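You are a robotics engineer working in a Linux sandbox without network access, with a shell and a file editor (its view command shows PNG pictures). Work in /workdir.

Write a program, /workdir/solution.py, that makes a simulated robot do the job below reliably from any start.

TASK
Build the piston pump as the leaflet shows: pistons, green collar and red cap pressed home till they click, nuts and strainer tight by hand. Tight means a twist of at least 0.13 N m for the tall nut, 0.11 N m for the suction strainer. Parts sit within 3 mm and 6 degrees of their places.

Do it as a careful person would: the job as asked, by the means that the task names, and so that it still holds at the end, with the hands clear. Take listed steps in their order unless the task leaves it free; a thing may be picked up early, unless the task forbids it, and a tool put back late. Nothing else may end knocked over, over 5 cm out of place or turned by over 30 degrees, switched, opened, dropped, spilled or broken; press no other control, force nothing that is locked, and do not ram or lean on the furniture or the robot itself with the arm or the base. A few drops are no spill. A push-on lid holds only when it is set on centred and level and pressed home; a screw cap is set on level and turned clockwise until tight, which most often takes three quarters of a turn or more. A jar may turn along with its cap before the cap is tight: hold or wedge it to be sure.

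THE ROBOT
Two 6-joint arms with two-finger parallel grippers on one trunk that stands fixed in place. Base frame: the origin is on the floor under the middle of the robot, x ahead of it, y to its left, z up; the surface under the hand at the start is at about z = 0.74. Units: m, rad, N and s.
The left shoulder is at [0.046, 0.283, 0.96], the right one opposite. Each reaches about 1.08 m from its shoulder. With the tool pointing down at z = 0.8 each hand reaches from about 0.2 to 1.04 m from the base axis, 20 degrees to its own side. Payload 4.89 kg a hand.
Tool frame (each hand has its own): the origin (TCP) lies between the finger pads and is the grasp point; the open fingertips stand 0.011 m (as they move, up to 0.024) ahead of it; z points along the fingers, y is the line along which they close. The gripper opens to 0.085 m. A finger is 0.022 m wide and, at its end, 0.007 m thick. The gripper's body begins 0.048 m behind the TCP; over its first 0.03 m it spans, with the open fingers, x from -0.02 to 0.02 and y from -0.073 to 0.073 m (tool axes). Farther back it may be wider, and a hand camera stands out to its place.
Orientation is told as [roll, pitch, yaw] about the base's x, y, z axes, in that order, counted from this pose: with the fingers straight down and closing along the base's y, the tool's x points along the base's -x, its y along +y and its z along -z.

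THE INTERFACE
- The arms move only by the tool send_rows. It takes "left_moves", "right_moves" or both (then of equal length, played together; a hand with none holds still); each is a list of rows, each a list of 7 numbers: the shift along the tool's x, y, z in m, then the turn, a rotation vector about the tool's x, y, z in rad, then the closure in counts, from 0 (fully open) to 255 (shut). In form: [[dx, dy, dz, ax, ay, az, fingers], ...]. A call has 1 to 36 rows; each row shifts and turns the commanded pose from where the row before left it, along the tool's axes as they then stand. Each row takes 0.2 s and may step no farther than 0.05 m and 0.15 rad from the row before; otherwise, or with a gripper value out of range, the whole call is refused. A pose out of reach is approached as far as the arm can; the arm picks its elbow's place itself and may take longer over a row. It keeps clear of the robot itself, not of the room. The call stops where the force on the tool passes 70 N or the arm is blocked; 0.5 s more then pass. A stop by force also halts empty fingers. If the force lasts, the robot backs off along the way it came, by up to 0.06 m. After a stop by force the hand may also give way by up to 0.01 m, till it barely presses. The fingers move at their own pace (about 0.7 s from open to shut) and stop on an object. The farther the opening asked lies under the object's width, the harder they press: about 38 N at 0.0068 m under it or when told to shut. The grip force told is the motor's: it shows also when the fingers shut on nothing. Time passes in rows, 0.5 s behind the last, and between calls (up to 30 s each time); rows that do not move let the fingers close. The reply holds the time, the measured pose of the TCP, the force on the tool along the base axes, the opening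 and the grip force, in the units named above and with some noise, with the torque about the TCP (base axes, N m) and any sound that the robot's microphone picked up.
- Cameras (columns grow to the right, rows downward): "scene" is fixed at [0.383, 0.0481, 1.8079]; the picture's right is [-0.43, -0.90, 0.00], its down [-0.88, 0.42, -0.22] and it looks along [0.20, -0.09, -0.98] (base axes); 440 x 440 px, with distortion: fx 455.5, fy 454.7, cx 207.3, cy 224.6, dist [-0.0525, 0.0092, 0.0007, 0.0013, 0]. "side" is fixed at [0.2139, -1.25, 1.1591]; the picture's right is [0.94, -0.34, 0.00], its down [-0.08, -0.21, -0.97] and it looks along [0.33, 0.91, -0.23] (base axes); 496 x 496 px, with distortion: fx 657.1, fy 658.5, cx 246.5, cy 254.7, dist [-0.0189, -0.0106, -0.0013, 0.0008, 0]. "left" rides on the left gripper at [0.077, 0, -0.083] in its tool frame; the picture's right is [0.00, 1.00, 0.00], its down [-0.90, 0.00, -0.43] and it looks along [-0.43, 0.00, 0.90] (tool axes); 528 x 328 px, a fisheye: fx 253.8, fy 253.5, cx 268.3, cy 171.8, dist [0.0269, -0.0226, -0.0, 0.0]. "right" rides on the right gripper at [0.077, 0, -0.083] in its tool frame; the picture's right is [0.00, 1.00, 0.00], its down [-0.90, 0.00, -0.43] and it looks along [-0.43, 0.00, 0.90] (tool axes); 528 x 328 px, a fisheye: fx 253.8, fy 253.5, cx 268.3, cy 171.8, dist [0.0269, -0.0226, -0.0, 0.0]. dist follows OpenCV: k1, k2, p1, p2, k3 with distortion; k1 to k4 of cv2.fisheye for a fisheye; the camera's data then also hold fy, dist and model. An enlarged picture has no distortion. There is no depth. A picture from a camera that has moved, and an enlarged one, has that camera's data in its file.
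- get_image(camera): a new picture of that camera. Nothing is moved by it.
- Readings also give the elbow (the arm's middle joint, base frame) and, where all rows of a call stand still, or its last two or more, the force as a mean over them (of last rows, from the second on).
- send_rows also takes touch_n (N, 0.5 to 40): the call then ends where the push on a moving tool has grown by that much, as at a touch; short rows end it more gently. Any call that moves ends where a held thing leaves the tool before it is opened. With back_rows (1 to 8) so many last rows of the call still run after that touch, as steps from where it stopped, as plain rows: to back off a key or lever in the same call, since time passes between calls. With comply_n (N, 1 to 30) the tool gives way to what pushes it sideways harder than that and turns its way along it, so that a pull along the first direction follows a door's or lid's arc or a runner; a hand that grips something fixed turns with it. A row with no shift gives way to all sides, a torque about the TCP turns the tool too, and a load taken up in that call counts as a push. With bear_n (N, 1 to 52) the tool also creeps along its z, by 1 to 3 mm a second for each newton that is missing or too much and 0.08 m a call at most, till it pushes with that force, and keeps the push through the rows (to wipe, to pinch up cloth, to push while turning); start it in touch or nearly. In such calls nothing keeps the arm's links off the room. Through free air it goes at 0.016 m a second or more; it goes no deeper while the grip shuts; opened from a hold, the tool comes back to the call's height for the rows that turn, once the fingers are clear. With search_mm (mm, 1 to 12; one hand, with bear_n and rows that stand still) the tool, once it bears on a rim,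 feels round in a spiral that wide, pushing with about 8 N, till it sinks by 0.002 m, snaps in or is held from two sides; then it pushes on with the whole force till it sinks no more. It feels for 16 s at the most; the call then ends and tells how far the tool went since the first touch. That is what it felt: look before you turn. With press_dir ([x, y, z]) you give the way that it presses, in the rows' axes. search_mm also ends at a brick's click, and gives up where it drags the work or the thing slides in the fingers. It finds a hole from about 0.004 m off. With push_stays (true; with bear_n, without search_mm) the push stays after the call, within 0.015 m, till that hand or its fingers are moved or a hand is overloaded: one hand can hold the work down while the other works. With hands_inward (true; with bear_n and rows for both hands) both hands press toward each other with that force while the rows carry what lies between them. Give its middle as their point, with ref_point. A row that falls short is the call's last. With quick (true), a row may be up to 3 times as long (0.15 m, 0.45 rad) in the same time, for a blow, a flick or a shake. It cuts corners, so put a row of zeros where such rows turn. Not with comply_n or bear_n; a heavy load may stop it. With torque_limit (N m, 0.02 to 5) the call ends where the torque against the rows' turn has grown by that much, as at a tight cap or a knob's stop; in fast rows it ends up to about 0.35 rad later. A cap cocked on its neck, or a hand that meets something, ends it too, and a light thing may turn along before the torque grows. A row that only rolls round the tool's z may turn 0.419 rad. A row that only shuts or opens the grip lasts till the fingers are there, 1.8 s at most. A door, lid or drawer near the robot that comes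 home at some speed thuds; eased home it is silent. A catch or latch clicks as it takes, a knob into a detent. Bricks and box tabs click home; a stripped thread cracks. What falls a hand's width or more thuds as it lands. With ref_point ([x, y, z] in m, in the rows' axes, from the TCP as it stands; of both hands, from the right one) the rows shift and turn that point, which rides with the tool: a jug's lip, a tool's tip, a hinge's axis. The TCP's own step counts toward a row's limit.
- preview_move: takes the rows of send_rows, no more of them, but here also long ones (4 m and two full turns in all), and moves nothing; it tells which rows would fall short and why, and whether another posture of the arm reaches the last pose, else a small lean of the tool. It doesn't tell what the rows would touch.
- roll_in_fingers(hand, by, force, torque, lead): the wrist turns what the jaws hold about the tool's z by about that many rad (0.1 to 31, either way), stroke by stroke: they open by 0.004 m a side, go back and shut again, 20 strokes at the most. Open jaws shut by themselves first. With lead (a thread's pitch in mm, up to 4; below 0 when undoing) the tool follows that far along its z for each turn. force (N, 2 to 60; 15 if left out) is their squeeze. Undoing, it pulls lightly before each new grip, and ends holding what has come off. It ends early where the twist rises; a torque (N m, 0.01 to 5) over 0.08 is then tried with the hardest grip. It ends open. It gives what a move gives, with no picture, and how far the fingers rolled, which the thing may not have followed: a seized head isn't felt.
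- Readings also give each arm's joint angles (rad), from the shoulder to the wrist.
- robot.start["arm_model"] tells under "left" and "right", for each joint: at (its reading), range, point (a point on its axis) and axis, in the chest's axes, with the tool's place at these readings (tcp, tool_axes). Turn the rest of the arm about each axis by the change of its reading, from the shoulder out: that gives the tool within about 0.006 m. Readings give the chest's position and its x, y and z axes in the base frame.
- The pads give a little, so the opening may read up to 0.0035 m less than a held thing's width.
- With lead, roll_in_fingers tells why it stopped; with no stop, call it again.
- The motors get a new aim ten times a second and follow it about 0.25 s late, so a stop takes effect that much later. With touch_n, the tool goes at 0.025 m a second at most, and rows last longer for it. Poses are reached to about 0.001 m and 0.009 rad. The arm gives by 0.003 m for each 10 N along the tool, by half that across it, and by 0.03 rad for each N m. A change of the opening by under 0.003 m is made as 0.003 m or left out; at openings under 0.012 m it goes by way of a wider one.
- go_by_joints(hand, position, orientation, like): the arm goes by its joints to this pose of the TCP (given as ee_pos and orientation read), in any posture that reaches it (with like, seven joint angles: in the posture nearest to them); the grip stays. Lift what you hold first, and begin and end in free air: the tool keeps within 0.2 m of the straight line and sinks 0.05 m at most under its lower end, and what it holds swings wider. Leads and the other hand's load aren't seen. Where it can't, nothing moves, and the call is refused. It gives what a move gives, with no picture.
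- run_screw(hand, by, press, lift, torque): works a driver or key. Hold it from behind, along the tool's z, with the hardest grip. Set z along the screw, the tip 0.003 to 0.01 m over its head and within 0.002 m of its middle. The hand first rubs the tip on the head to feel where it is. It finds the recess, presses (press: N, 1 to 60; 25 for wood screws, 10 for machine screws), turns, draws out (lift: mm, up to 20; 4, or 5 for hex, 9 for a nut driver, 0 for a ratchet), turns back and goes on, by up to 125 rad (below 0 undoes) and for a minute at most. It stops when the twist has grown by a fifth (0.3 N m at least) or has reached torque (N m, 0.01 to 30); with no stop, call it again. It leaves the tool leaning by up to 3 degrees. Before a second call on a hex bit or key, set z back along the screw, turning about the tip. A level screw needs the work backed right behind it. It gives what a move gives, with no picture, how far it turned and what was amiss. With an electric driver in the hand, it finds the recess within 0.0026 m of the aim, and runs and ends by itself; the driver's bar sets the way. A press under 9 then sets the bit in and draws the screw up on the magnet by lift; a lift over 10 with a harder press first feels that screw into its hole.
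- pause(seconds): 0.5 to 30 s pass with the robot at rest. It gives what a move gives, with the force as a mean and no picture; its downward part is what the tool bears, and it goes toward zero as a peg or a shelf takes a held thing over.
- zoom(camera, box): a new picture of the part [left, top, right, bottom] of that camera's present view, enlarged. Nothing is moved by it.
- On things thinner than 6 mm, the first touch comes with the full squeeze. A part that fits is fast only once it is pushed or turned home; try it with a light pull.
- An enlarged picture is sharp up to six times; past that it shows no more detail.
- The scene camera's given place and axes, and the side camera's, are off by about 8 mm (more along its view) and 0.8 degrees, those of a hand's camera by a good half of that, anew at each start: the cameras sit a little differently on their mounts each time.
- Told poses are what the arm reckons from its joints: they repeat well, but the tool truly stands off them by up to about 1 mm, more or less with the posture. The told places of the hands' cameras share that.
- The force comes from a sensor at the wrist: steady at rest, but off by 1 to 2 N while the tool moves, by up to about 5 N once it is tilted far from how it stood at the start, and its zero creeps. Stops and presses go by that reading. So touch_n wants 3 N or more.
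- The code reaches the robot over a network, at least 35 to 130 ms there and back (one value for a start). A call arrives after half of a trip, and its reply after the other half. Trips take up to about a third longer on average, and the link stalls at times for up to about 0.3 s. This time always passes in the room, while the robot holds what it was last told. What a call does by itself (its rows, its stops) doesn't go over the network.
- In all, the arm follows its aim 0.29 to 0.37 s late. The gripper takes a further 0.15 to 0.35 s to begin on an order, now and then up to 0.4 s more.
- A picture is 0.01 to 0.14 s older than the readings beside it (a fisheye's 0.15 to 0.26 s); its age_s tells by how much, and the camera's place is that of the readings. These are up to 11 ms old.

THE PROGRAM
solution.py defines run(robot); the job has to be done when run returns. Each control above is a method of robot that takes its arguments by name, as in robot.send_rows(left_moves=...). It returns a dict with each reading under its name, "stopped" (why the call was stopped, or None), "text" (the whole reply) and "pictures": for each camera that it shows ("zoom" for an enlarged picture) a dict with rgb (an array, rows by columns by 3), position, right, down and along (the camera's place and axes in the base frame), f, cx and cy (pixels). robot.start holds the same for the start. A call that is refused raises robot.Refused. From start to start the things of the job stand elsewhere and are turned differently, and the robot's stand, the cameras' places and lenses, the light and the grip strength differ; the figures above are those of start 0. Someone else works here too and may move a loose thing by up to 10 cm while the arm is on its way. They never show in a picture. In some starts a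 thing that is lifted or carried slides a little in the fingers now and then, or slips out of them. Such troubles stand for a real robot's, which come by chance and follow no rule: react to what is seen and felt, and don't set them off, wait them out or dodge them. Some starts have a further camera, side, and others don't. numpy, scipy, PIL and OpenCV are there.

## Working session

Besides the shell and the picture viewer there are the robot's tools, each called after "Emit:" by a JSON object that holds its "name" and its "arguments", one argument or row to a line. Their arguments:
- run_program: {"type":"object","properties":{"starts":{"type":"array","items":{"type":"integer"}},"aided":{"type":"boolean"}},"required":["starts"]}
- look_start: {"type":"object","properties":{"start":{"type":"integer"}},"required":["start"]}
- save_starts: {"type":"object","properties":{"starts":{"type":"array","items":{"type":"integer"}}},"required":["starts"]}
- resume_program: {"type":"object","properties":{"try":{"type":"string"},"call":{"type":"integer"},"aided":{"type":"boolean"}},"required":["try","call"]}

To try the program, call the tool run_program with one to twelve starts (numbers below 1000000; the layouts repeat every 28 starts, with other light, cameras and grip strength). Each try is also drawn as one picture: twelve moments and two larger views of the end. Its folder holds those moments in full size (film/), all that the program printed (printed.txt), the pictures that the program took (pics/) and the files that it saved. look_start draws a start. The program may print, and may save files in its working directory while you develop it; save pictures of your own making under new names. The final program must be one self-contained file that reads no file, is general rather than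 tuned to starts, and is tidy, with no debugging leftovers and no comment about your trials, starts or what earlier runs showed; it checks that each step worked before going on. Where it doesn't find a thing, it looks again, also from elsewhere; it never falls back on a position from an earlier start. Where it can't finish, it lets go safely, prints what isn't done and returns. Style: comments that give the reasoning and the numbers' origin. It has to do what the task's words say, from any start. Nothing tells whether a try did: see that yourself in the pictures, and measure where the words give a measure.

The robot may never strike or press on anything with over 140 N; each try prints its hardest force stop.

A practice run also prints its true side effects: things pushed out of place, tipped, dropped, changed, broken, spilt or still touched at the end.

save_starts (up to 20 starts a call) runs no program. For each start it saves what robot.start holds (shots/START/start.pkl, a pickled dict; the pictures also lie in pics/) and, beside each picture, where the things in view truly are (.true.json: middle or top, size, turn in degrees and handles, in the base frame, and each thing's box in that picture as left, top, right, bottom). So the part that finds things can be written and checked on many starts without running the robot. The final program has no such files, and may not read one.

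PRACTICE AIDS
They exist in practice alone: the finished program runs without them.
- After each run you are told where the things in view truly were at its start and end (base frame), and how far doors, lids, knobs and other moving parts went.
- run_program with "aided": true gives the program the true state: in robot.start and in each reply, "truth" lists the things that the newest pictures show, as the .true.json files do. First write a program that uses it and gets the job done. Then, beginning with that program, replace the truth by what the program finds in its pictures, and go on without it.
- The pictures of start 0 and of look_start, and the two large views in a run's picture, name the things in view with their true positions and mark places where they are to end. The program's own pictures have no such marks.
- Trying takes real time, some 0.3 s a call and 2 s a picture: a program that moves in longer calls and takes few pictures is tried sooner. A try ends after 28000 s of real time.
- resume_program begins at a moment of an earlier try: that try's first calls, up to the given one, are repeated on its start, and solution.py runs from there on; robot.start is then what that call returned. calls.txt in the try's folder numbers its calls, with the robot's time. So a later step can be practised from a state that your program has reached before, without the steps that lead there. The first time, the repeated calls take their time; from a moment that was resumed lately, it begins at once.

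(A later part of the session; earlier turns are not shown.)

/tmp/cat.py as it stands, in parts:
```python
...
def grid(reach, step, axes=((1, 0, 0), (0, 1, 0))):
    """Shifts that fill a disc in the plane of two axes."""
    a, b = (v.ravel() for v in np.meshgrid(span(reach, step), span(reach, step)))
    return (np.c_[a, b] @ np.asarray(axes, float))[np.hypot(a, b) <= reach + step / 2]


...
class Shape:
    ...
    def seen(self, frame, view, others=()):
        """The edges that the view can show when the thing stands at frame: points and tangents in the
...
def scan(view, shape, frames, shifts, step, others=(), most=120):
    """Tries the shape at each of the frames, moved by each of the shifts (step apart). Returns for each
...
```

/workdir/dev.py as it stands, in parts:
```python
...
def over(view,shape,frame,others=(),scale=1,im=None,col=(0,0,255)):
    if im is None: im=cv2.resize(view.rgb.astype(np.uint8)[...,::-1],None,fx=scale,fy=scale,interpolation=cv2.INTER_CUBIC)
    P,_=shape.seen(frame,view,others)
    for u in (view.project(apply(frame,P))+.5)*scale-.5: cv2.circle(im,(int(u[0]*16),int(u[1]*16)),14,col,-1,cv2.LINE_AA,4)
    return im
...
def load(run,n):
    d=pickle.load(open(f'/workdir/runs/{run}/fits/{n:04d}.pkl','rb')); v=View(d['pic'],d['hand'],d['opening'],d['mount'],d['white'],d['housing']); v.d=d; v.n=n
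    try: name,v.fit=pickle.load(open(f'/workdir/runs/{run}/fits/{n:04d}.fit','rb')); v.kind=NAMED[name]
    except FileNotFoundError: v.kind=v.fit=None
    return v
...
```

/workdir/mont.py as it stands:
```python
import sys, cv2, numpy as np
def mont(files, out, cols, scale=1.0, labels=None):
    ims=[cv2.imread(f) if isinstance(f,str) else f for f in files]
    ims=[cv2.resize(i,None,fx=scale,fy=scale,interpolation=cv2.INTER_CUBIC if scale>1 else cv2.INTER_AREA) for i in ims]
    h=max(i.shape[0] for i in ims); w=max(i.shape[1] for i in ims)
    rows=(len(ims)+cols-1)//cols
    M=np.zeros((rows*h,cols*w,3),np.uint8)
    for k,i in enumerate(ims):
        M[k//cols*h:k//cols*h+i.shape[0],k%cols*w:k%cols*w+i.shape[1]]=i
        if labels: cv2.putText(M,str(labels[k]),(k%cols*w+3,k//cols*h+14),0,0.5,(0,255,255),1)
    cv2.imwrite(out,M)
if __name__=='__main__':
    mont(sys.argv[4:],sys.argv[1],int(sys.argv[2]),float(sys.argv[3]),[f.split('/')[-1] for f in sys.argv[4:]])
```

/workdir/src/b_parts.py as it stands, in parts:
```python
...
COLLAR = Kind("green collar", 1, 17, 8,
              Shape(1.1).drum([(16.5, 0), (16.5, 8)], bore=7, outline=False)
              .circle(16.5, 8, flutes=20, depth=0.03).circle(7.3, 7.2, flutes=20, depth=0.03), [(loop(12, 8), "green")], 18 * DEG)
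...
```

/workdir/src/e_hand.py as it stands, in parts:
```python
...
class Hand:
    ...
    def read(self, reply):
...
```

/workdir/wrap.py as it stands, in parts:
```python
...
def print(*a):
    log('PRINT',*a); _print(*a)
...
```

```bash
cd /workdir && cat src/g_cell.py src/h_fetch.py
```

```text
# ------------------------------------------------------------------------- moving about the bench

def thinned(points, step):
    return np.unique(np.round(points / step), axis=0) * step


class Bench:
    """The two hands, and what they know of the things around the housing."""
    # Where to look for parts, from the housing: a first round covers the mat, the rest overlap it.
    SPOTS = ([(x, y) for y in (300, 80, -170, -430) for x in (100, -110)]
             + [(0, y) for y in (-500, -300, -50, 190, 450)] + [(230, y) for y in (350, 100, -150, -420)])

    def __init__(self, robot):
        self.hands = [Hand(robot, "left"), Hand(robot, "right")]
        self.active = self.hands[1]
        self.housing = pose((600, 0, 740))       # until it is found; the task gives the bench's height
        self.loose, self.fitted, self.slots = [], [], list(RACK_SLOTS)
        self.tray, self.bare = np.zeros((0, 3)), np.zeros((0, 3))     # points on the nuts' tray; on free mat
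        self.leaflet = np.inf                    # the x of its foot

    # ---- what is in the way

    def pump(self):
        """Points on the housing, its fixture and all that has been fitted, in the housing's axes."""
        fixture = [Shape(6.).polygon(rectangle(-a, a, -a, a), z).points for a, z in ((91, 7.3), (80, 16))]
        return np.vstack([*fixture, HOUSING.points, *[apply(step.place, step.kind.shape.points) for step in self.fitted]])

    def obstacles(self, without=None):
        """Points on top of everything that stands on the bench."""
        things = [apply(thing.frame, thing.kind.shape.points) for thing in self.loose if thing is not without]
        return np.vstack([self.tray, apply(self.housing, self.pump()), *things])

    def room(self, frame, opening, obstacles):
        """How far the hand, coming down along its fingers to this pose, keeps from the obstacles. Its outline
        was measured: fingers 22 by 8 mm for the last 18 mm, widening to the knuckles; camera; body."""
        x, y, z = apply(inverse(frame), obstacles).T
        rise = z + tip_depth(opening)
        fingers = np.max([np.abs(x) - np.interp(rise, [18, 36, 38], [11, 13.5, 19.5]),
                          np.abs(y) - opening / 2 - np.interp(rise, [18, 48, 75], [8, 31, 42]), -rise], axis=0)
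        camera = np.max([np.abs(x + 83) - 20, np.abs(y) - 20, 77 - z], axis=0)
        return float(np.min([fingers, camera, np.maximum(np.hypot(x, y) - 58, 80 - z)]))

    def strain(self, hand, frame, opening=0., obstacles=None):
        """How awkward a pose is for the hand; infinite if it cannot be taken."""
        spare, twist = hand.posture(frame)
        spare = min(spare, hand.spare_reach(shifted(frame, UP * 50)))
        # The leaflet is a card some 0.45 m wide that leans back by a fifth of its height.
        x, y, z = apply(frame, [(-103, 0, 83), (0, 75, 55), (0, -75, 55), *loop(55, 260, 8)]).T
        hits = (x > self.leaflet + (z - self.housing[2, 3]) / 5 - 5) & (np.abs(y - self.housing[1, 3]) < 300)
        # Leaning far over towards the robot, the forearm would come down to the bench.
        folded = tilt_of(frame) > 35 * DEG and frame[0, 2] < 0.49 * np.sin(tilt_of(frame))
        if spare < 3 or abs(twist) > hand.WOUND + 3 * DEG or hits.any() or folded:
            return np.inf
        room = 8 if obstacles is None else min(self.room(frame, opening, obstacles), 8)
        return np.inf if room < 0 else 8 - room + 2 - min(spare, 100) / 50 + 0.5 * abs(twist) + 0.3 * abs(yaw_of(frame))

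    def around(self, point, without=None):
        """The obstacles near a point, continued down to the bench for the sake of a leaning hand."""
        tops = self.obstacles(without)
        tops = tops[np.linalg.norm((tops - point)[:, :2], axis=1) < 330]
        points = np.vstack([tops, *[thinned(tops, 3) - UP * depth for depth in range(15, 120, 15)]])
        return points[points[:, 2] > self.housing[2, 3]]

    def travel(self, hand, goal):
        """Up, across and down, no higher than what stands on the way asks for."""
        hang, spread = 25, 75 + 300 * np.sin(max(tilt_of(hand.aim), tilt_of(goal)))
        if hand.load:
            hang, spread = max(32, length(origin(hand.load.frame))), spread + hand.load.kind.radius
        here, there = origin(hand.aim), origin(goal)
        corners = []
        for end in (here, there):                # a corner beside the leaflet is left and entered along x
            x, y = (end - origin(self.housing))[:2]
            if x > 60 and abs(y) > 280 and abs(here[1] - there[1]) > 100:
                corners.append(end - (x - 60, 0, 0))
        route = [here, *corners, there]
        passed = np.vstack([np.linspace(a, b, 30) for a, b in zip(route, route[1:])])
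        tops = self.obstacles()
        near = cKDTree(passed[:, :2]).query(tops[:, :2])[0] < spread
        height = max(tops[near, 2].max(initial=self.housing[2, 3]) + hang + 12, min(here[2], there[2]))
        legs = [hand.aim]
        for point, turned in zip(route, [hand.aim] * (len(route) - 1) + [goal]):
            legs.append(hand.within_reach(shifted(turned, np.r_[point[:2], max(point[2], height)] - origin(turned)), 3))
        hand.move(*[b for a, b in zip(legs, legs[1:] + [goal]) if not np.allclose(a, b, atol=0.01)] or [goal])

    def rest(self, hand):
        """Sends a hand out of the way, high up on its own side."""
        aside = pose((400, hand.sign * 550, 1050))
        if length(origin(hand.aim) - origin(aside)) > 20:
            self.travel(hand, aside)

    def use(self, hand):
        self.rest(self.hands[hand is self.hands[0]])
        self.active = hand

    def nearest_hand(self, frame):
        """The hand in use if it gets there with ease, else the one that has more reach to spare."""
        return max(self.hands, key=lambda hand: min(hand.spare_reach(frame), 100) + 30 * (hand is self.active)
                   + min(hand.sign * frame[1, 3] + 150, 0))

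    # ---- looking

    def calibrate(self):
        """Finds the housing, and has each hand look at it from five sides."""
        right, found = self.hands[1], None
        self.use(right)
        for x, y in ((560, -100), (560, 150), (560, -350), (400, -100)):
            right.move(right.within_reach(pose((x, y, 1110))))
            found = find_housing(right.view((148, 0, 388, 240)), self.housing[2, 3])
            if found is not None:
                break
        else:
            raise Trouble("the housing was not found")
        self.housing = found
        for hand in self.hands[::-1]:
            self.use(hand)
            middle, views = apply(self.housing, UP * DECK), []
            for yaw, slant, distance in ((0, 25.5, 240), (0, 0, 240), (75, 25.5, 220), (0, 35, 320), (-75, 25.5, 220)):
                self.travel(hand, hand.facing(middle, distance, yaw * DEG, slant * DEG))
                views.append(hand.look(middle, 190))
            hand.mount_error, hand.housing, share = calibrate(views, self.housing)
            if share < 0.6:
                raise Trouble(f"the {hand.side} camera could not be calibrated")
            deck = apply(hand.housing, np.vstack([loop(radius, DECK, 20) for radius in (30, 38, 45)]))
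            hand.white = np.nanmedian(np.vstack([view.colours(deck) for view in views]), axis=0)
            self.housing = hand.housing

    def survey(self, spot, kinds, least=FAINT):
        """Looks at 0.36 m of the bench about a spot, told from the housing, and notes what is there."""
        point = origin(self.housing) + (*spot, 0)
        # The hand stays upright, 0.32 m over the bench, and never goes farther ahead than the housing's rim.
        frame = pose(point + (min(-8, 60 - spot[0]), 0, 320))
        hand = self.nearest_hand(frame)
        self.use(hand)
        self.travel(hand, hand.within_reach(frame))
        hand.open_to(85)
        view = hand.look(point, 360)
        things = [thing for thing in things_in(view, kinds, apply(hand.housing, self.pump())) if thing.quality > least]
        self.loose = distinct(self.loose + things)
        names = view.names()
        self.tray = thinned(np.vstack([self.tray, patch_points(view, names == "blue", 1, TRAY_TOP)]), (3, 3, 0.5))
        for rack in self.known(RACK):            # it is as blue as the tray
            self.tray = self.tray[np.linalg.norm(self.tray - rack.middle, axis=1) > 110]
        self.bare = thinned(np.vstack([self.bare, patch_points(view, names == "mat", 25, 0)]), (30, 30, 20))
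        # A wide patch behind the housing that is no mat is the leaflet.
        for x, y, _ in patch_points(view, names != "mat", 25, 0) - origin(self.housing):
            if x > 170 and abs(y) < 150:
                self.leaflet = min(self.leaflet, self.housing[0, 3] + x - 25)

    def known(self, kind):
        things = [thing for thing in self.loose if thing.kind is kind]
        if kind is PISTON:
            things += [Thing(PISTON, rack.frame @ slot, rack.quality, rack=rack) for rack in self.known(RACK) for slot in self.slots]
        return things

    def missing(self):
        had = [thing.kind for kind in KINDS for thing in self.known(kind) if thing.quality > LIKELY]
        had += [step.kind for step in self.fitted]
        return [kind for kind in KINDS if had.count(kind) < kind.count]

    def take_stock(self):
        for spot in self.SPOTS[:8]:
            self.survey(spot, [kind for kind in KINDS if kind is not PISTON], LIKELY)
        for spot in self.SPOTS[8:]:
            if self.missing():
                self.survey(spot, self.missing())

    def inspect(self, hand, thing, yaw):
        """Looks closely at a part, from two sides if need be, and corrects its pose. Forgets it if it is gone."""
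        kind, obstacles = thing.kind, self.around(thing.middle)
        top = apply(thing.frame, kind.shape.points)[:, 2].max()
        over = [hand.within_reach(pose((*thing.middle[:2], top + 50 + 1.5 * max(kind.radius, 20) + higher), turn), 8)
                for turn in (yaw, 0) for higher in (0, 30, 60)]
        over = [frame for frame in over if self.strain(hand, frame) < np.inf and self.room(frame, 85, obstacles) > 8]
        self.use(hand)
        for frame in [*over[:1], hand.facing(thing.middle, 250, 0, 10 * DEG)]:
            self.travel(hand, frame)
            hand.open_to(85)
            view = hand.look(thing.middle, max(85, 2.6 * kind.radius, 1.6 * kind.height))
            found = locate(view, kind, thing.middle, thing.level, 10)
            if found and found.quality > LIKELY:
                thing.frame, thing.quality = found.frame, found.quality
                if kind is RACK:
                    self.slots = [slot for slot in RACK_SLOTS if painted(view, thing.frame @ slot, PISTON.side[:1]) > 0.5]
                return True
        self.loose.remove(thing)
        return False

    def built(self, hand):
        return [(step.kind.shape, hand.housing @ step.place) for step in self.fitted]

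    def oversee(self, hand):
        """Brings the camera over the pump. The housing has some play in its fixture and shifts under a push."""
        middle = apply(hand.housing, UP * DECK)
        self.travel(hand, hand.facing(middle, 240, 0))
        hand.open_to(85)
        share, found = refine(hand.look(middle, 190), HOUSING, hand.housing, [2, 2, 0, 0, 0, 0.02], others=self.built(hand))
        if share > 0.5:
            change = inverse(hand.housing) @ found
            for each in self.hands:
                each.housing = each.housing @ change
            self.housing = hand.housing

# ------------------------------------------------------------------------------- fetching a part

class Fetcher(Bench):
    GAP = 4.                                     # between a pad and the part, before the fingers close

    def placing(self, hand, step, grip):
        """The hand's pose that puts the part, so held, in its place."""
        place, turn = hand.housing @ step.place, yaw_of(grip.frame)
        if step.torque:                          # with the wrist wound back for a first stroke
            place = pose(origin(place), hand.WOUND - 10 * DEG - hand.twist(pose(origin(place))) - turn)
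        elif step.yaw is not None:
            place = pose(origin(place), yaw_of(hand.housing) + step.yaw - turn)
        return place @ grip.frame

    def picks(self, thing):
        """The ways to pick a part up as (strain, hand, grip), the easiest first."""
        obstacles = self.around(thing.middle, without=thing.rack or thing)
        ways = [(self.strain(hand, thing.frame @ grip.frame, grip.width + 2 * self.GAP, obstacles) + (hand is not self.active), hand, grip)
                for hand in self.hands for grip in grips_on(thing, hand.housing[2, 3])]
        return sorted([way for way in ways if way[0] < np.inf], key=lambda way: way[0])

    def direct(self, thing, step):
        """The easiest (strain, hand, grip) that takes the part straight to its place, or None."""
        ways = [(strain + self.strain(hand, shifted(self.placing(hand, step, grip), UP * step.entry)) + 10 * abs(grip.frame[1, 2]), hand, grip)
                for strain, hand, grip in ([] if thing.askew else self.picks(thing))]
        return min([way for way in ways if way[0] < np.inf], key=lambda way: way[0], default=None)

    def rests_for(self, hand, grip, attitude, near, without=None):
        """Poses of this attitude on the free mat in which the hand can put the part down, the nearest first."""
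        room = cKDTree(self.obstacles(without)[:, :2]).query(self.bare[:, :2])[0]
        spots = self.bare[room > grip.kind.radius + 30, :2]
        for spot in sorted(spots, key=lambda spot: length(spot - near[:2])):
            rests = [pose((*spot, hand.housing[2, 3]), turn) @ attitude for turn in span(np.pi, 30 * DEG)[1:]]
            rest = min(rests, key=lambda rest: self.strain(hand, rest @ grip.frame))
            if self.strain(hand, rest @ grip.frame) < np.inf:
                if self.strain(hand, rest @ grip.frame, grip.width + 7, self.around(origin(rest), without)) < np.inf:
                    yield rest

    def plan(self, thing, step):
        """The hand and grip to pick a part with, and where to put it down first if it cannot go straight to
        its place: because it lies on its side, or is out of reach of the hand that gets to the pump."""
        way = self.direct(thing, step)
        if way:
            return *way[1:], None
        kind, picks = thing.kind, self.picks(thing)
        as_it_lies = shifted(thing.frame, -np.r_[thing.middle[:2], self.housing[2, 3] + thing.level])
        for attitude, will_do in ((kind.rests[0][0], lambda moved: self.direct(moved, step)),
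                                  (as_it_lies, lambda moved: any(tilt_of(grip.frame) < 80 * DEG for *_, grip in self.picks(moved)))):
            for _, hand, grip in picks[:6]:
                if tilt_of(attitude @ grip.frame) < LEAN_OVER + 18 * DEG:
                    for rest in self.rests_for(hand, grip, attitude, thing.middle, thing):
                        if will_do(Thing(kind, rest)):
                            return hand, grip, rest
        return None, None, None

    def grasp(self, hand, thing, grip):
        """Lowers the open fingers round a part and closes them."""
        kind, pick = thing.kind, thing.frame @ grip.frame
        before = pick @ pose(UP * grip.rise())
        hand.open_to(grip.width + 2 * self.GAP)
        if tilt_of(pick) > 5 * DEG:
            self.travel(hand, before)
        hand.settle(before)
        self.loose = [other for other in self.loose if other is not thing]
        if kind is not PISTON:                   # of a piston the fingers now hide too much
            view = hand.look(thing.middle, max(85, 2.6 * kind.radius))
            if scan(view, kind.shape, [thing.frame], grid(1.4, 0.7), 0.7)[0][0] < 0.3:
                raise Trouble(f"the {kind.name} is no longer where it was")
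        if hand.feel(pick, step=3) > 1.5:
            raise Trouble(f"the fingers met something on their way to the {kind.name}")
        # The hand has arrived a little off, which counts except across the pads: they centre the part.
        miss = inverse(pick) @ hand.pose
        hand.load = Grip(kind, grip.width, grip.frame @ shifted(miss, (0, -miss[1, 3], 0)))
        hand.open_to(0)
        if thing.rack:
            if hand.feel(shifted(hand.aim, -17 * thing.frame[:3, 2]), touch=10, step=3) > 3:
                hand.let_go()
                raise Trouble("the piston did not come out of the rack")
            hand.clear = hand.aim

    def put_down(self, hand, rest):
        kind, goal = hand.load.kind, rest @ hand.load.frame
        self.travel(hand, shifted(goal, UP * 20))
        hand.feel(shifted(goal, -UP * 5), step=3)
        self.loose.append(Thing(kind, rest))
        hand.let_go()

    def fetch(self, step):
        """Finds a part for this step and picks it up; returns the hand that holds it."""
        kind, spots, seen, misses = step.kind, list(self.SPOTS), None, 0
        for _ in range(60):
            things = self.known(kind)
            if not things:
                if not spots:
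                    break
                self.survey(spots.pop(0), self.missing())
                continue
            thing = max(things, key=lambda thing: (thing.quality > LIKELY, -(self.direct(thing, step) or [99])[0]))
            hand, grip, rest = self.plan(thing, step)
            looker, target = hand or self.nearest_hand(pose(thing.middle)), thing.rack or thing
            if seen != (looker, target):         # a hand goes by its own camera only
                seen = looker, target
                if not self.inspect(looker, target, yaw_of(thing.frame @ grip.frame) if grip else 0) and misses < 3:
                    misses += 1
                    self.survey((thing.middle - origin(self.housing))[:2], self.missing())
            elif hand is None:
                raise Trouble(f"the fingers have no way to get at the {kind.name}")
            else:
                self.grasp(hand, thing, grip)
                if rest is None:
                    return hand
                self.put_down(hand, rest)
                seen = None
        raise Trouble(f"no {kind.name} was found")
```

```bash
cd /workdir && cat src/i_job.py; cat dev.py ed.py lg.sh x_topple.py
```

```text
# ------------------------------------------------------------------------------------ the assembly

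class Job(Fetcher):
    PITCH = 1.5 / (2 * np.pi)                    # of the threads, in mm a radian
    STROKE = 300 * DEG                           # five flats of a nut, and within the wrist's range

    def __init__(self, robot):
        super().__init__(robot)
        self.refused = robot.Refused
        self.screwed = {}                        # for each step on a thread: hand, grip, flats' yaw, turn so far

    # ---- putting in

    def measure(self, hand):
        """Looks whether the part still sits in the fingers as it was picked, and corrects the grip if not."""
        grip, kind = hand.load, hand.load.kind
        view = hand.look(apply(hand.pose @ inverse(grip.frame), kind.middle), max(2.6 * kind.radius, 1.4 * kind.height, 50) + 12)
        held = slid(view, kind, inverse(grip.frame))
        if held is not None:
            grip.frame = inverse(held)

    def insert(self, hand, step):
        """Carries the part to its guide and slides it in. Returns how far it stayed short of its place."""
        way = hand.housing[:3, :3] @ step.way
        # The cam bearing has to pass over the shaft's end before it gets to the cam.
        start = -way * (step.entry + 3 + 26 * (step.kind is CAM_BEARING))
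        self.travel(hand, shifted(self.placing(hand, step, hand.load), start + UP * (25 if step.kind is PISTON else 5)))
        for _ in range(3):
            if step.kind is not PISTON:          # of which the fingers show too little
                self.measure(hand)
            goal = self.placing(hand, step, hand.load)
            hand.settle(shifted(goal, start))
            proud = hand.feel(shifted(goal, -way * step.drop), touch=7) + step.drop
            if step.torque and proud < step.entry and self.start_thread(hand, step):
                return proud
            if not step.torque and abs(proud - step.entry) < 2.5:
                hand.grope(way)
                proud = (origin(goal) - origin(hand.pose)) @ way
            if not step.torque and proud < step.entry - 2.5:
                return proud
            hand.move(shifted(goal, start))
        raise Trouble(f"the {step.kind.name} does not go into its place")

    def tamp(self, hand, step, proud, force):
        """Pushes a part home with the fingertips, for friction alone bears less than a click takes. Returns
        how far they then feel it short of its place."""
        place, way = hand.housing @ step.place, hand.housing[:3, :3] @ step.way
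        if step.kind is PISTON:                  # with the side of the shut fingers, leaning clear of the studs
            home = place @ pose(pitch=-90 * DEG) @ pose((-9.5, 0, -5), 0, -5 * DEG) @ pose(UP * tip_depth(0))
        else:                                    # the tips touch 1 mm before their measured depth
            home = pose(apply(place, UP * (step.top + tip_depth(step.straddle) + 1)), yaw_of(hand.aim) * (step.kind is not RING))
        before = shifted(home, -way * (max(proud, 0) + 4))
        hand.move(shifted(before, UP * 18 * (step.kind is PISTON)))
        hand.open_to(step.straddle)
        if step.kind is PISTON and hand.feel(before, step=3) > 3:
            raise Trouble("the fingers found no room behind the piston")
        beyond = 3 + force / 2                   # the arm gives by up to half a millimetre a newton
        proud = hand.feel(shifted(home, way * beyond), touch=force) - beyond
        hand.move(before)
        return proud

    def seat(self, hand, step, proud):
        """It is home if it is felt at its depth, and, where it is to click, has been heard to."""
        for harder in (0, 8):
            proud = self.tamp(hand, step, proud, step.force + harder)
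            if abs(proud) < 2 and (not step.click or "snap" in hand.sounds or harder):
                return
        raise Trouble(f"the {step.kind.name} is {proud:.0f} mm short of its place")

    # ---- screwing on

    def start_thread(self, hand, step):
        """Gives the part a first stroke about its own axis, lightly pressed on. Returns whether it then
        stands a light pull."""
        axis, first = hand.housing @ step.place, shifted(hand.aim, -UP * 1.2)
        turns = np.linspace(0, self.STROKE - 12 * DEG, 7)[1:]
        before = hand.twist(hand.pose)
        hand.send([row for turn in turns for row in
                   hand.rows_to(axis @ pose(-UP * self.PITCH * turn, -turn) @ inverse(axis) @ first, 2)], torque_limit=0.15)
        turned = before - hand.twist(hand.pose)
        if hand.feel(shifted(hand.aim, UP * 7), touch=6) < 3:
            return False
        low = hand.pose[2, 3] - axis[2, 3] + self.PITCH * turned
        self.screwed[step] = Thread(hand, hand.load, yaw_of(hand.pose), low, turned)
        hand.load = None
        return True

    def wound_back(self, step):
        """The pose in which the hand takes the part by its flats with the wrist wound far back."""
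        thread = self.screwed[step]
        hand = thread.hand
        frame = pose(apply(hand.housing @ step.place, UP * (thread.height - self.PITCH * thread.turned)), thread.yaw)
        return frame @ pose(yaw=(hand.WOUND - hand.twist(frame)) // (60 * DEG) * 60 * DEG)

    def stroke(self, step, angle, pace, **options):
        thread = self.screwed[step]
        turned = thread.hand.turn(min(angle, thread.hand.twist(thread.hand.aim) + thread.hand.WOUND), pace, **options)
        thread.turned, thread.yaw = thread.turned + turned, yaw_of(thread.hand.pose)
        return turned

    def regrip(self, step, opening):
        """Opens, winds back, and closes to this opening."""
        thread = self.screwed[step]
        hand, goal = thread.hand, self.wound_back(step)
        hand.send(hand.finger_rows(thread.grip.width + 9) + hand.spin_rows(hand.twist(goal) - hand.twist(hand.aim))
                  + hand.rows_to(goal, 5) + [hand.row()] + hand.finger_rows(opening))

    def run_down(self, step):
        """Spins the part down with a light grip, to just short of its seat: the ring rests on three tubes
        between the studs, and would tip under one nut that is down before the others."""
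        thread, stalls = self.screwed[step], 0
        while thread.turned < step.run - 1.8 and stalls < 3:
            self.regrip(step, thread.grip.width - 3)
            stalls += self.stroke(step, min(self.STROKE, step.run - 1.5 - thread.turned), 0.41, torque_limit=0.15) < 0.7
        if thread.turned < step.run - 7:
            thread.hand.unscrew()
            thread.hand.load = self.screwed.pop(step).grip
            raise Trouble(f"the {step.kind.name} binds on its thread")
        self.leave(step)

    def leave(self, step):
        thread = self.screwed[step]
        thread.hand.load = thread.grip
        thread.hand.let_go()

    def tighten(self, step):
        """Turns the part with the hardest grip till the wrist reads its twist. Returns how far it went."""
        thread = self.screwed[step]
        hand, before = thread.hand, thread.turned
        self.use(hand)
        hand.open_to(thread.grip.width + 9)
        self.travel(hand, shifted(self.wound_back(step), UP * thread.grip.rise()))
        if hand.feel(self.wound_back(step), step=3) > 1.5:
            raise Trouble(f"the fingers met something on their way to the {step.kind.name}")
        slack = hand.torque
        hand.open_to(0)
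        for _ in range(12):
            # The seat takes 0.06 N m a degree, so it is neared slowly and then tried in steps of a degree or so.
            for _ in range(8):
                self.stroke(step, 0.022, 1)
                if hand.torque - slack > step.torque:
                    self.leave(step)
                    return thread.turned - before
                if hand.torque - slack < 0.07 and thread.turned - before > 0.1:
                    break
            if hand.twist(hand.aim) < 0.5 - hand.WOUND:
                self.regrip(step, 0)
            self.stroke(step, 2, 0.03, torque_limit=0.1)
        self.leave(step)
        raise Trouble(f"the {step.kind.name} does not get tight")

    def tighten_all(self, steps):
        """In rounds, since the ring rocks: till none of them turns any more."""
        for _ in range(5):
            if max([self.tighten(step) for step in steps]) < 0.2 or len(steps) == 1:
                return
        raise Trouble(f"the {steps[0].kind.name}s do not stay tight")

    # ---- the steps, and what to do when one goes wrong

    def fit(self, step):
        if step not in self.screwed:
            hand = self.fetch(step)
            hand.sounds = ""
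            proud = self.insert(hand, step)
            if not step.torque:
                hand.let_go()
                return self.seat(hand, step, proud)
            self.run_down(step)
        alike = [other for other in self.screwed if other.kind is step.kind]
        if len(alike) == step.kind.count:
            self.tighten_all(alike[::-1])

    def clear_hand(self):
        """Backs the hand in use out of where it is, and puts down what it may still hold."""
        hand = self.active
        grip, hand.load = hand.load, None
        if grip:
            hand.send([hand.row()] * 3)          # empty fingers now shut
            hand.load = Grip(grip.kind, hand.opening, grip.frame) if hand.opening > 3 else None
        if length(origin(hand.clear) - origin(hand.pose)) < 70:
            hand.move(hand.clear)
        if hand.load:
            for rest in self.rests_for(hand, hand.load, grip.kind.rests[0][0], origin(hand.pose)):
                return self.put_down(hand, rest)

    def on_its_guide(self, hand, step):
        """How far a part that has been left in its place is seen short of it; None if it is not there."""
        self.oversee(hand)
        kind, place, way = step.kind, hand.housing @ step.place, hand.housing[:3, :3] @ step.way
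        view = hand.look(apply(place, kind.middle), max(70, 2.7 * kind.radius))
        others = [(HOUSING, hand.housing), *self.built(hand)]
        turns = np.arange(0, kind.period, 6 * DEG) if step.yaw is not None and kind.period else [0]
        shifts = np.vstack([grid(1, 0.5) - way * proud for proud in np.arange(-2, step.entry + 1)])
        results = scan(view, kind.shape, [place @ pose(yaw=turn) for turn in turns], shifts, 0.6, others)
        found = best_fit(view, kind, results[:2], [0.3, 0.3, 2, 0.02, 0.02, 0.05], others=others)
        return (origin(place) - origin(found.frame)) @ way if found and found.quality > LIKELY else None

    def recover(self, step):
        """Takes stock after a mishap. Returns whether the step could be finished as things were left."""
        hand, where = self.active, origin(self.active.pose) - origin(self.housing)
        self.clear_hand()
        if step in self.screwed or step.kind not in self.missing() + [PISTON]:
            return False
        if length(where[:2]) < 90 and not step.torque:
            proud = self.on_its_guide(hand, step)
            if proud is not None:
                self.travel(hand, pose(apply(hand.housing @ step.place, UP * step.top) + UP * (proud + 40), yaw_of(hand.housing @ step.place)))
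                self.seat(hand, step, proud)
                return True
        self.survey(where[:2], self.missing())
        return False

    def persist(self, action, mend):
        for attempt in range(7):
            try:
                return attempt and mend() or action()
            except (Trouble, self.refused) as trouble:
                print(f"Attempt {attempt + 1}: {trouble}.")
                last = trouble
        raise Trouble(str(last))

    def build(self):
        self.persist(self.calibrate, self.clear_hand)
        self.persist(self.take_stock, self.clear_hand)
        for step in leaflet()[len(self.fitted):]:
            self.persist(lambda: self.fit(step), lambda: self.recover(step))
            self.fitted.append(step)
            self.persist(lambda: self.oversee(self.active), self.clear_hand)

    def finish(self):
        self.clear_hand()
        for hand in sorted(self.hands, key=lambda hand: hand is not self.active):
            self.rest(hand)


class Thread:
    """A part on its thread: the hand and grip that turn it, the yaw of its flats, how high over its place
    the hand held it when it caught, and how far it has been turned since."""

    def __init__(self, hand, grip, yaw, height, turned):
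        self.hand, self.grip, self.yaw, self.height, self.turned = hand, grip, yaw, height, turned


def run(robot):
    job = Job(robot)
    for part in (job.build, job.finish):
        try:
            part()
        except (Trouble, robot.Refused) as trouble:
            print(f"Given up: {trouble}.")
    left = [step.kind.name for step in leaflet()[len(job.fitted):]]
    print("Not done: " + ", ".join(left) + "." if left else "The pump is built.")
import glob,pickle,time,cv2,numpy as np
from mont import mont
np.set_printoptions(suppress=True,linewidth=170,precision=2)
exec(''.join(open(f).read() for f in sorted(glob.glob('/workdir/src/[a-z]_*.py'))))
def over(view,shape,frame,others=(),scale=1,im=None,col=(0,0,255)):
    if im is None: im=cv2.resize(view.rgb.astype(np.uint8)[...,::-1],None,fx=scale,fy=scale,interpolation=cv2.INTER_CUBIC)
    P,_=shape.seen(frame,view,others)
    for u in (view.project(apply(frame,P))+.5)*scale-.5: cv2.circle(im,(int(u[0]*16),int(u[1]*16)),14,col,-1,cv2.LINE_AA,4)
    return im
def hpose(r,h):
    o=r[h+'_orientation']; return pose(np.array(r[h+'_ee_pos'])*1e3,o[2],o[1],o[0])
def mkview(i,*a): return View(i[3],hpose(i[2],i[1]),i[2][i[1]+'_grip_width']*1e3,*a)
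def six(f): return np.r_[origin(f),Rotation.from_matrix(f[:3,:3]).as_euler('xyz')[::-1]/DEG]
NAMED={k.name:k for k in KINDS}
def load(run,n):
    d=pickle.load(open(f'/workdir/runs/{run}/fits/{n:04d}.pkl','rb')); v=View(d['pic'],d['hand'],d['opening'],d['mount'],d['white'],d['housing']); v.d=d; v.n=n
    try: name,v.fit=pickle.load(open(f'/workdir/runs/{run}/fits/{n:04d}.fit','rb')); v.kind=NAMED[name]
    except FileNotFoundError: v.kind=v.fit=None
    return v
def views(run):
    return [load(run,int(f[-8:-4])) for f in sorted(glob.glob(f'/workdir/runs/{run}/fits/*.pkl'))]
import io
def job_at(run,k):
    class R:
        Refused=Exception
        start=pickle.load(open('/workdir/shots/0/start.pkl','rb'))
    j=Job(R()); steps=leaflet()
    class U(pickle.Unpickler):
        def persistent_load(s,p):
            if p[0]=='kind': return NAMED[p[1]]
            if p[0]=='step': return steps[p[1]]
            if p[0]=='hand': return j.hands[p[1]]
            o=object.__new__(globals()[p[0]]); o.__dict__.update(p[1]); return o
    st=U(io.BytesIO(pickle.load(open(f'/workdir/runs/{run}/state{k:02d}.pkl','rb'))['blob'])).load()
    j.fitted=steps[:st['fitted']]; j.__dict__.update(st['rest'])
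    for h,d in zip(j.hands,st['hands']): h.__dict__.update(d)
    return j,steps
def sub(f,a,b,n=1):
    f='/workdir/src/'+f if not f.startswith('/') else f
    s=open(f).read(); assert s.count(a)==n,(f,a,s.count(a)); open(f,'w').write(s.replace(a,b))
def between(f,a,b,new):
    f='/workdir/src/'+f if not f.startswith('/') else f
    s=open(f).read(); i=s.index(a); j=s.index(b,i+1); open(f,'w').write(s[:i]+new+s[j:])
#!/bin/bash
# lg.sh run from to  (checkpoints)
sed -n "/checkpoint $2 /,/checkpoint $3 /p" /workdir/runs/$1/log.txt | grep -v -E "^[0-9]+ (pause|zoom)" | sed -E -e 's/(left|right) joints allow[^]]*\]//' -e "s/EXTRA \[\(.(left|right)(_mean| joints).*//" -e 's/send_rows //' -e 's/the force on the tool changed by as much as was asked; the commanded pose now lies on the row.s line, as far along as the tool got/TOUCH/' -e 's/; the commanded pose is now the measured one//' -e 's/ \((left|right) hand\)//' -e 's/ +/ /g' -e 's/\[ /[/g' -e 's/ \]/]/g' -e 's/\|\| *$//' | cut -c1-${W:-260}

_TR={}
def _truth(j,hand):
    r=hand.robot.get_image(camera='scene'); return r.get('truth')
def _build(j):
    j.calibrate(); j.take_stock(); st={}
    for s in leaflet(): st.setdefault(s.kind,s)
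    drops=[]
    for kind,lean,high in ((CAMSHAFT,40,12),(STRAINER,55,22),(CAP,60,25),(NUT,60,30),(ELEMENT,60,25),(ELEMENT,20,90),(TUBE,30,40),(COLLAR,50,60),(PISTON,0,80),(PISTON,-10,110),(TUBE,0,100),(NUT,0,100),(CAM_BEARING,30,80)):
        try:
            hand=j.fetch(st[kind]); g=hand.load
            room=cKDTree(j.obstacles()[:,:2]).query(j.bare[:,:2])[0]
            rel=j.bare[:,:2]-origin(j.housing)[:2]
            ok=[(min(r,110),p) for r,p,q in zip(room,j.bare,rel) if -150<q[0]<40 and abs(q[1])<520 and j.strain(hand,pose((*p[:2],800),0,lean*DEG))<np.inf and p[1]*hand.sign>-150]
            p=max(ok,key=lambda a:a[0])[1]
            goal=pose((*p[:2],0),0,lean*DEG); low=apply(goal@inverse(g.frame),kind.shape.points)[:,2].min()
            goal=shifted(goal,UP*(hand.housing[2,3]+high-low))
            j.travel(hand,goal); hand.load=None; hand.open_to(85); hand.robot.pause(seconds=1.5); hand.move(shifted(goal,UP*60))
            j.tray=np.vstack([j.tray,grid(25,5)+(*p[:2],770)]); drops.append((kind.name,p)); log('DROP',kind.name,p)
        except Trouble as t: print(kind.name,t)
    T={}
    def grab(hand,v):
        r=hand.robot.get_image(camera=hand.side); T[v.n]=r['truth']; return r['truth']
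    alltr={}
    for spot in j.SPOTS[:11]:
        point=origin(j.housing)+(*spot,0); frame=pose(point+(min(-8,60-spot[0]),0,320)); hand=j.nearest_hand(frame); j.use(hand); j.travel(hand,hand.within_reach(frame)); hand.open_to(85)
        for t in grab(hand,hand.look(point,360)): alltr[(t['name'],tuple(np.round(t['centre'],2)))]=t
    log('TRUTH',list(alltr.values()))
    for t in alltr.values():
        c=np.array(t['centre'])*1e3
        if t['name'] in NAMED and any(n==t['name'] and length((c-p)[:2])<150 for n,p in drops):
            k=NAMED[t['name']]; hand=j.nearest_hand(pose(c)); j.use(hand)
            for yaw in (0,60*DEG):
                j.travel(hand,hand.within_reach(pose(c+UP*(70+1.5*max(k.radius,20)),yaw))); hand.open_to(85)
                v=hand.look(c,max(85,2.6*k.radius,1.6*k.height)); T[v.n]=[t]
    pickle.dump(T,open('truth.pkl','wb'))
Job.build=_build
```

```bash
cd /workdir && grep -n -E "PRINT|DROP|left the tool|Traceback" runs/023_start33/log.txt | cut -c1-260; echo; grep -n -E "PRINT|DROP|left the tool|Traceback" runs/023_start29/log.txt | cut -c1-300; tail -22 runs/023_start29/log.txt | cut -c1-330
```

```text
90:DROP camshaft [ 450. -450.  740.]
108:DROP suction strainer [ 450. -240.  740.]
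126:DROP red cap [ 600. -480.  740.]
147:DROP tall nut [480. 120. 740.]
167:DROP pump element [450.  30. 740.]
186:DROP pump element [450. -60. 740.]
206:DROP transfer tube [ 450. -360.  740.]
217:PRINT green collar the green collar is no longer where it was
236:DROP sprung piston [540.  30. 740.]
254:DROP sprung piston [ 480. -300.  740.]
273:DROP transfer tube [ 510. -480.  740.]
294:DROP tall nut [600.  60. 740.]
312:DROP cam bearing [ 450. -510.  740.]
428:PRINT Not done: main bearing, pump element, pump element, pump element, sprung piston, sprung piston, sprung piston, camshaft, cam bearing, green collar, transfer tube, transfer tube, transfer tube, collector ring, tall nut, tall nut, tall nut, red cap, su

130:DROP camshaft [570. 120. 740.]
148:DROP suction strainer [540. -30. 740.]
166:DROP red cap [ 510. -390.  740.]
187:DROP tall nut [ 660. -570.  740.]
205:DROP pump element [630. -60. 740.]
219:166  right=11 c=255 | t304 at[ 11.8 258.2 145.2  -3.1  10.1  -0.1] err[-13.3 -17.8  38.4] F[0.2 0.2 0.1] Tq[0.   0.04 0.  ] w0.0 f28.4 || stopped in row 7 (right hand): the held thing left the tool; the commanded pose is now the measured one EXTRA [('stopped in row 7 (right hand)', 'the held thi
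220:PRINT pump element the pump element is not in the fingers as it should be
223:PRINT transfer tube the pump element is not in the fingers as it should be
226:PRINT green collar the pump element is not in the fingers as it should be
229:PRINT sprung piston the pump element is not in the fingers as it should be
232:PRINT sprung piston the pump element is not in the fingers as it should be
235:PRINT transfer tube the pump element is not in the fingers as it should be
238:PRINT tall nut the pump element is not in the fingers as it should be
241:PRINT cam bearing the pump element is not in the fingers as it should be
243:PRINT Given up: the pump element is not in the fingers as it should be.
245:PRINT Not done: main bearing, pump element, pump element, pump element, sprung piston, sprung piston, sprung piston, camshaft, cam bearing, green collar, transfer tube, transfer tube, transfer tube, collector ring, tall nut, tall nut, tall nut, red cap, suction strainer.
   <plan> ('green collar', 'right', array([32.27,  0.  ,  0.  ]), None)
168  right=23 c=255 | t314 at[-158.   287.9   85.8   31.7    0.    -0.3] err[ 1.6  1.5 -1.1] F[1.  0.6 0.6] Tq[-0.07  0.15  0.01] w0.0 f28.3 || 
PRINT green collar the pump element is not in the fingers as it should be
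   <plan> ('sprung piston', 'right', array([  0.18, -17.  ,   0.  ]), None)
169  right=10 c=255 | t317 at[108.4 238.3 181.8   0.1   0.    0. ] err[0.4 0.4 0.2] F[ 0.   0.5 -0.1] Tq[-0.08  0.    0.  ] w0.0 f28.3 || 
PRINT sprung piston the pump element is not in the fingers as it should be
   <plan> ('sprung piston', 'right', array([  0.18, -17.  ,   0.  ]), None)
170  right=1 c=255 | t318 at[107.9 238.1 181.5   0.1   0.    0.1] err[-0.1  0.2 -0.1] F[ 0.5  0.5 -0.1] Tq[-0.06  0.08  0.01] w0.0 f28.1 || 
PRINT sprung piston the pump element is not in the fingers as it should be
   <plan> ('transfer tube', 'right', array([ 0., -0., -0.]), None)
171  right=17 c=255 | t322 at[ 112.7 -203.   109.6    0.1    0.1    0.1] err[ 0.1 -0.4 -0.4] F[0.4 0.6 0.3] Tq[-0.06  0.07  0.01] w0.0 f28.1 || 
PRINT transfer tube the pump element is not in the fingers as it should be
   <plan> ('tall nut', 'right', array([-30.67,   0.  ,  -0.  ]), None)
172  right=6 c=255 | t324 at[  48.7 -254.1  107.6  -31.    -0.2   -0.1] err[-0.3  0.3 -0.4] F[0.6 0.4 0. ] Tq[-0.03  0.09 -0.01] w0.0 f27.9 || 
PRINT tall nut the pump element is not in the fingers as it should be
   <plan> ('cam bearing', 'right', array([ 0., -0., -0.]), None)
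173  right=15 c=255 | t328 at[-132.8    4.7   93.8   -0.3    0.     0.3] err[ 0.3  1.  -0.2] F[1.  0.6 0.6] Tq[-0.04  0.14  0.  ] w0.0 f28.0 || 
PRINT cam bearing the pump element is not in the fingers as it should be
174  right=15 c=255 | t332 at[-236.  -333.   311.4   -0.3    0.1   -0. ] err[0.4 0.4 1.4] F[0.8 0.8 0.3] Tq[-0.09  0.13 -0.01] w0.0 f27.8 || 
PRINT Given up: the pump element is not in the fingers as it should be.
175  right=3 c=255 | t333 at[-235.9 -332.9  311.4   -0.3    0.1   -0. ] err[0.1 0.1 0. ] F[1.  0.4 0.1] Tq[-0.03  0.15 -0.02] w0.0 f28.7 || 
PRINT Not done: main bearing, pump element, pump element, pump element, sprung piston, sprung piston, sprung piston, camshaft, cam bearing, green collar, transfer tube, transfer tube, transfer tube, collector ring, tall nut, tall nut, tall nut, red cap, suction strainer.
```

```bash
cd /workdir && n=$(grep -n "no longer where" runs/023_start33/log.txt | head -1 | cut -d: -f1); sed -n "$((n-22)),$((n))p" runs/023_start33/log.txt | cut -c1-260; grep -i collar runs/023_start33/printed.txt | head; ls runs/023_start33
```

```text
146  right=2 c=186 | t273 at[-123.3 -205.9   61.6   -0.1    0.    -0.1] err[-1.1  0.2  1.1] F[-0.8  0.3  1.6] Tq[-0.04 -0.12  0.  ] w22.8 f0.1 || 
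147  right=1 c=186 | t274 at[-122.4 -206.4   60.5   -0.1    0.    -0.1] err[-0.2 -0.3  0. ] F[-1.2  0.1  0.8] Tq[-0.02 -0.17  0.  ] w22.8 f0.0 || 
148 pause seconds=0.5 || 
149 zoom camera=right box=[200, 126, 337, 263] EXTRA [('3.61 times; it has an f, cx and cy of its own', '')]
150  right=9 touch_n=5.0 c=186 | t278 at[-122.7 -205.8   35.9   -0.1    0.    -0.1] err[-0.5  0.3  0.4] F[-0.8  0.5  0.8] Tq[-0.07 -0.12  0.01] w22.8 f0.0 || 
151  right=1 c=255 | t279 at[-122.6 -205.8   35.8    0.3    0.    -0.1] err[-0.4  0.3  0.3] F[-0.6  0.5  0.8] Tq[-0.08 -0.09  0.02] w14.8 f37.5 || 
   <grasp> ('transfer tube', array([  0.55,   0.07, -35.91,   0.17,  -0.  ,   0.11]))
152  right=13 c=255 | t283 at[-136.5 -244.4   72.9    0.3   30.     0.1] err[-0.1  0.1 -0.5] F[0.1 1.4 0.1] Tq[-0.17  0.01  0.1 ] w14.8 f37.7 || 
153  right=1 c=0 | t285 at[-136.9 -244.2   72.9    0.2   29.9    0.1] err[-0.5  0.3 -0.3] F[0.1 1.3 0.6] Tq[-0.16 -0.03  0.09] w85.1 f0.1 || 
154 pause seconds=1.5 || 
155  right=3 c=0 | t288 at[-137.  -243.9  133.5    0.2   29.8    0.1] err[-0.6  0.6  0.1] F[0.1 0.9 0.2] Tq[-0.11  0.    0.05] w85.1 f0.0 || 
DROP transfer tube [ 450. -360.  740.]
   <plan> ('green collar', 'right', array([46.28,  0.  ,  0.  ]), None)
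156  right=22 c=0 | t293 at[-179.9  298.1   87.4   46.2    0.1    0.2] err[-0.2  0.1  0.5] F[-0.3  0.2  1.2] Tq[-0.04 -0.06 -0.01] w85.1 f0.0 || 
157 pause seconds=0.5 || 
158 zoom camera=right box=[211, 111, 323, 224] EXTRA [('4.52 times; it has an f, cx and cy of its own', '')]
   fit@158 green collar scan 0.81 q 0.90 in housing [-176.5  296.5    0.     1.8   -0.     0. ] in hand [  1.3  -3.8 -87.2 -44.5  -0.2  -0.1]
   <plan> ('green collar', 'right', array([46.71, -0.  , -0.  ]), None)
159  right=1 c=132 | t296 at[-179.8  298.1   87.2   46.2    0.1    0.2] err[-0.   0.1  0.2] F[-0.6  0.3  0.7] Tq[-0.04 -0.1  -0.01] w41.6 f0.0 || 
160  right=2 c=132 | t298 at[-176.2  296.    37.6   46.7    0.     0.2] err[ 0.3 -0.5  0.1] F[-0.8  0.3  0.9] Tq[-0.05 -0.12  0.01] w41.6 f0.0 || 
161 pause seconds=0.5 || 
162 zoom camera=right box=[195, 132, 342, 278] EXTRA [('3.30 times; it has an f, cx and cy of its own', '')]
PRINT green collar the green collar is no longer where it was
green collar the green collar is no longer where it was
Not done: main bearing, pump element, pump element, pump element, sprung piston, sprung piston, sprung piston, camshaft, cam bearing, green collar, transfer tube, transfer tube, transfer tube, collector ring, tall nut, tall nut, tall nut, red cap, suction strainer.
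calls.txt
film
film.png
fits
log.txt
pics
printed.txt
solution.py
state00.pkl
truth.pkl
```

```bash
cd /workdir && sed -n 206,219p runs/023_start29/log.txt | cut -c1-260; cat > /tmp/a.py <<'E'
exec(open('/workdir/dev.py').read())
a=load('023_start33',158); b=load('023_start33',162)
f=a.fit
print(scan(b,COLLAR.shape,[f],grid(1.4,.7),.7)[0][0], len(COLLAR.shape.seen(f,b)[0]))
cv2.imwrite('/workdir/v/a.png',np.hstack([cv2.resize(over(a,COLLAR.shape,f),(500,500)),cv2.resize(over(b,COLLAR.shape,f),(500,500))]))
E
python3 /tmp/a.py
```

```text
   <plan> ('pump element', 'right', array([-5.79,  0.  , -0.  ]), None)
157  right=15 c=0 | t292 at[ -9.6 243.4 105.8  -5.8  -0.1   0.1] err[ 0.3 -0.5 -0.7] F[0.8 0.8 0. ] Tq[-0.09  0.11  0.01] w85.1 f0.1 || 
158 pause seconds=0.5 || 
159 zoom camera=right box=[210, 91, 327, 208] EXTRA [('4.29 times; it has an f, cx and cy of its own', '')]
   fit@159 pump element scan 0.83 q 0.85 in housing [ -9.  241.2   0.   -5.9  -0.   -0. ] in hand [   0.6   -2.3 -105.6   -0.     0.1   -0.1]
   <plan> ('pump element', 'right', array([-5.71, -0.  , -0.  ]), None)
160  right=1 c=141 | t296 at[ -9.6 243.3 105.6  -5.8  -0.1   0.1] err[ 0.2 -0.5 -0.7] F[0.4 1.  0.1] Tq[-0.12  0.04  0.01] w38.0 f0.1 || 
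161  right=2 c=141 | t297 at[ -2.7 240.5  55.5  -5.8   0.    0. ] err[ 0.4 -0.1 -0.2] F[ 0.6 -0.1  0.5] Tq[ 0.04  0.08 -0.02] w38.0 f0.1 || 
162 pause seconds=0.5 || 
163 zoom camera=right box=[190, 96, 347, 253] EXTRA [('3.15 times; it has an f, cx and cy of its own', '')]
164  right=7 touch_n=5.0 c=141 | t300 at[ -2.5 240.2  34.9  -5.8   0.    0. ] err[ 0.6 -0.4 -0.8] F[0.7 0.3 0.4] Tq[-0.03  0.11  0.  ] w38.0 f0.1 || 
165  right=1 c=255 | t302 at[ -2.6 240.1  34.9  -5.8   0.    0. ] err[ 0.5 -0.5 -0.8] F[0.7 0.1 0.1] Tq[-0.04  0.11  0.  ] w30.0 f37.0 || 
   <grasp> ('pump element', array([ -6.59,   0.  , -34.91,  -0.04,  -0.  ,  -0.  ]))
166  right=11 c=255 | t304 at[ 11.8 258.2 145.2  -3.1  10.1  -0.1] err[-13.3 -17.8  38.4] F[0.2 0.2 0.1] Tq[0.   0.04 0.  ] w0.0 f28.4 || stopped in row 7 (right hand): the held thing left the tool; the commanded pose is now the measured one EXTRA [('stopped i
0.004256400745362043 135
```

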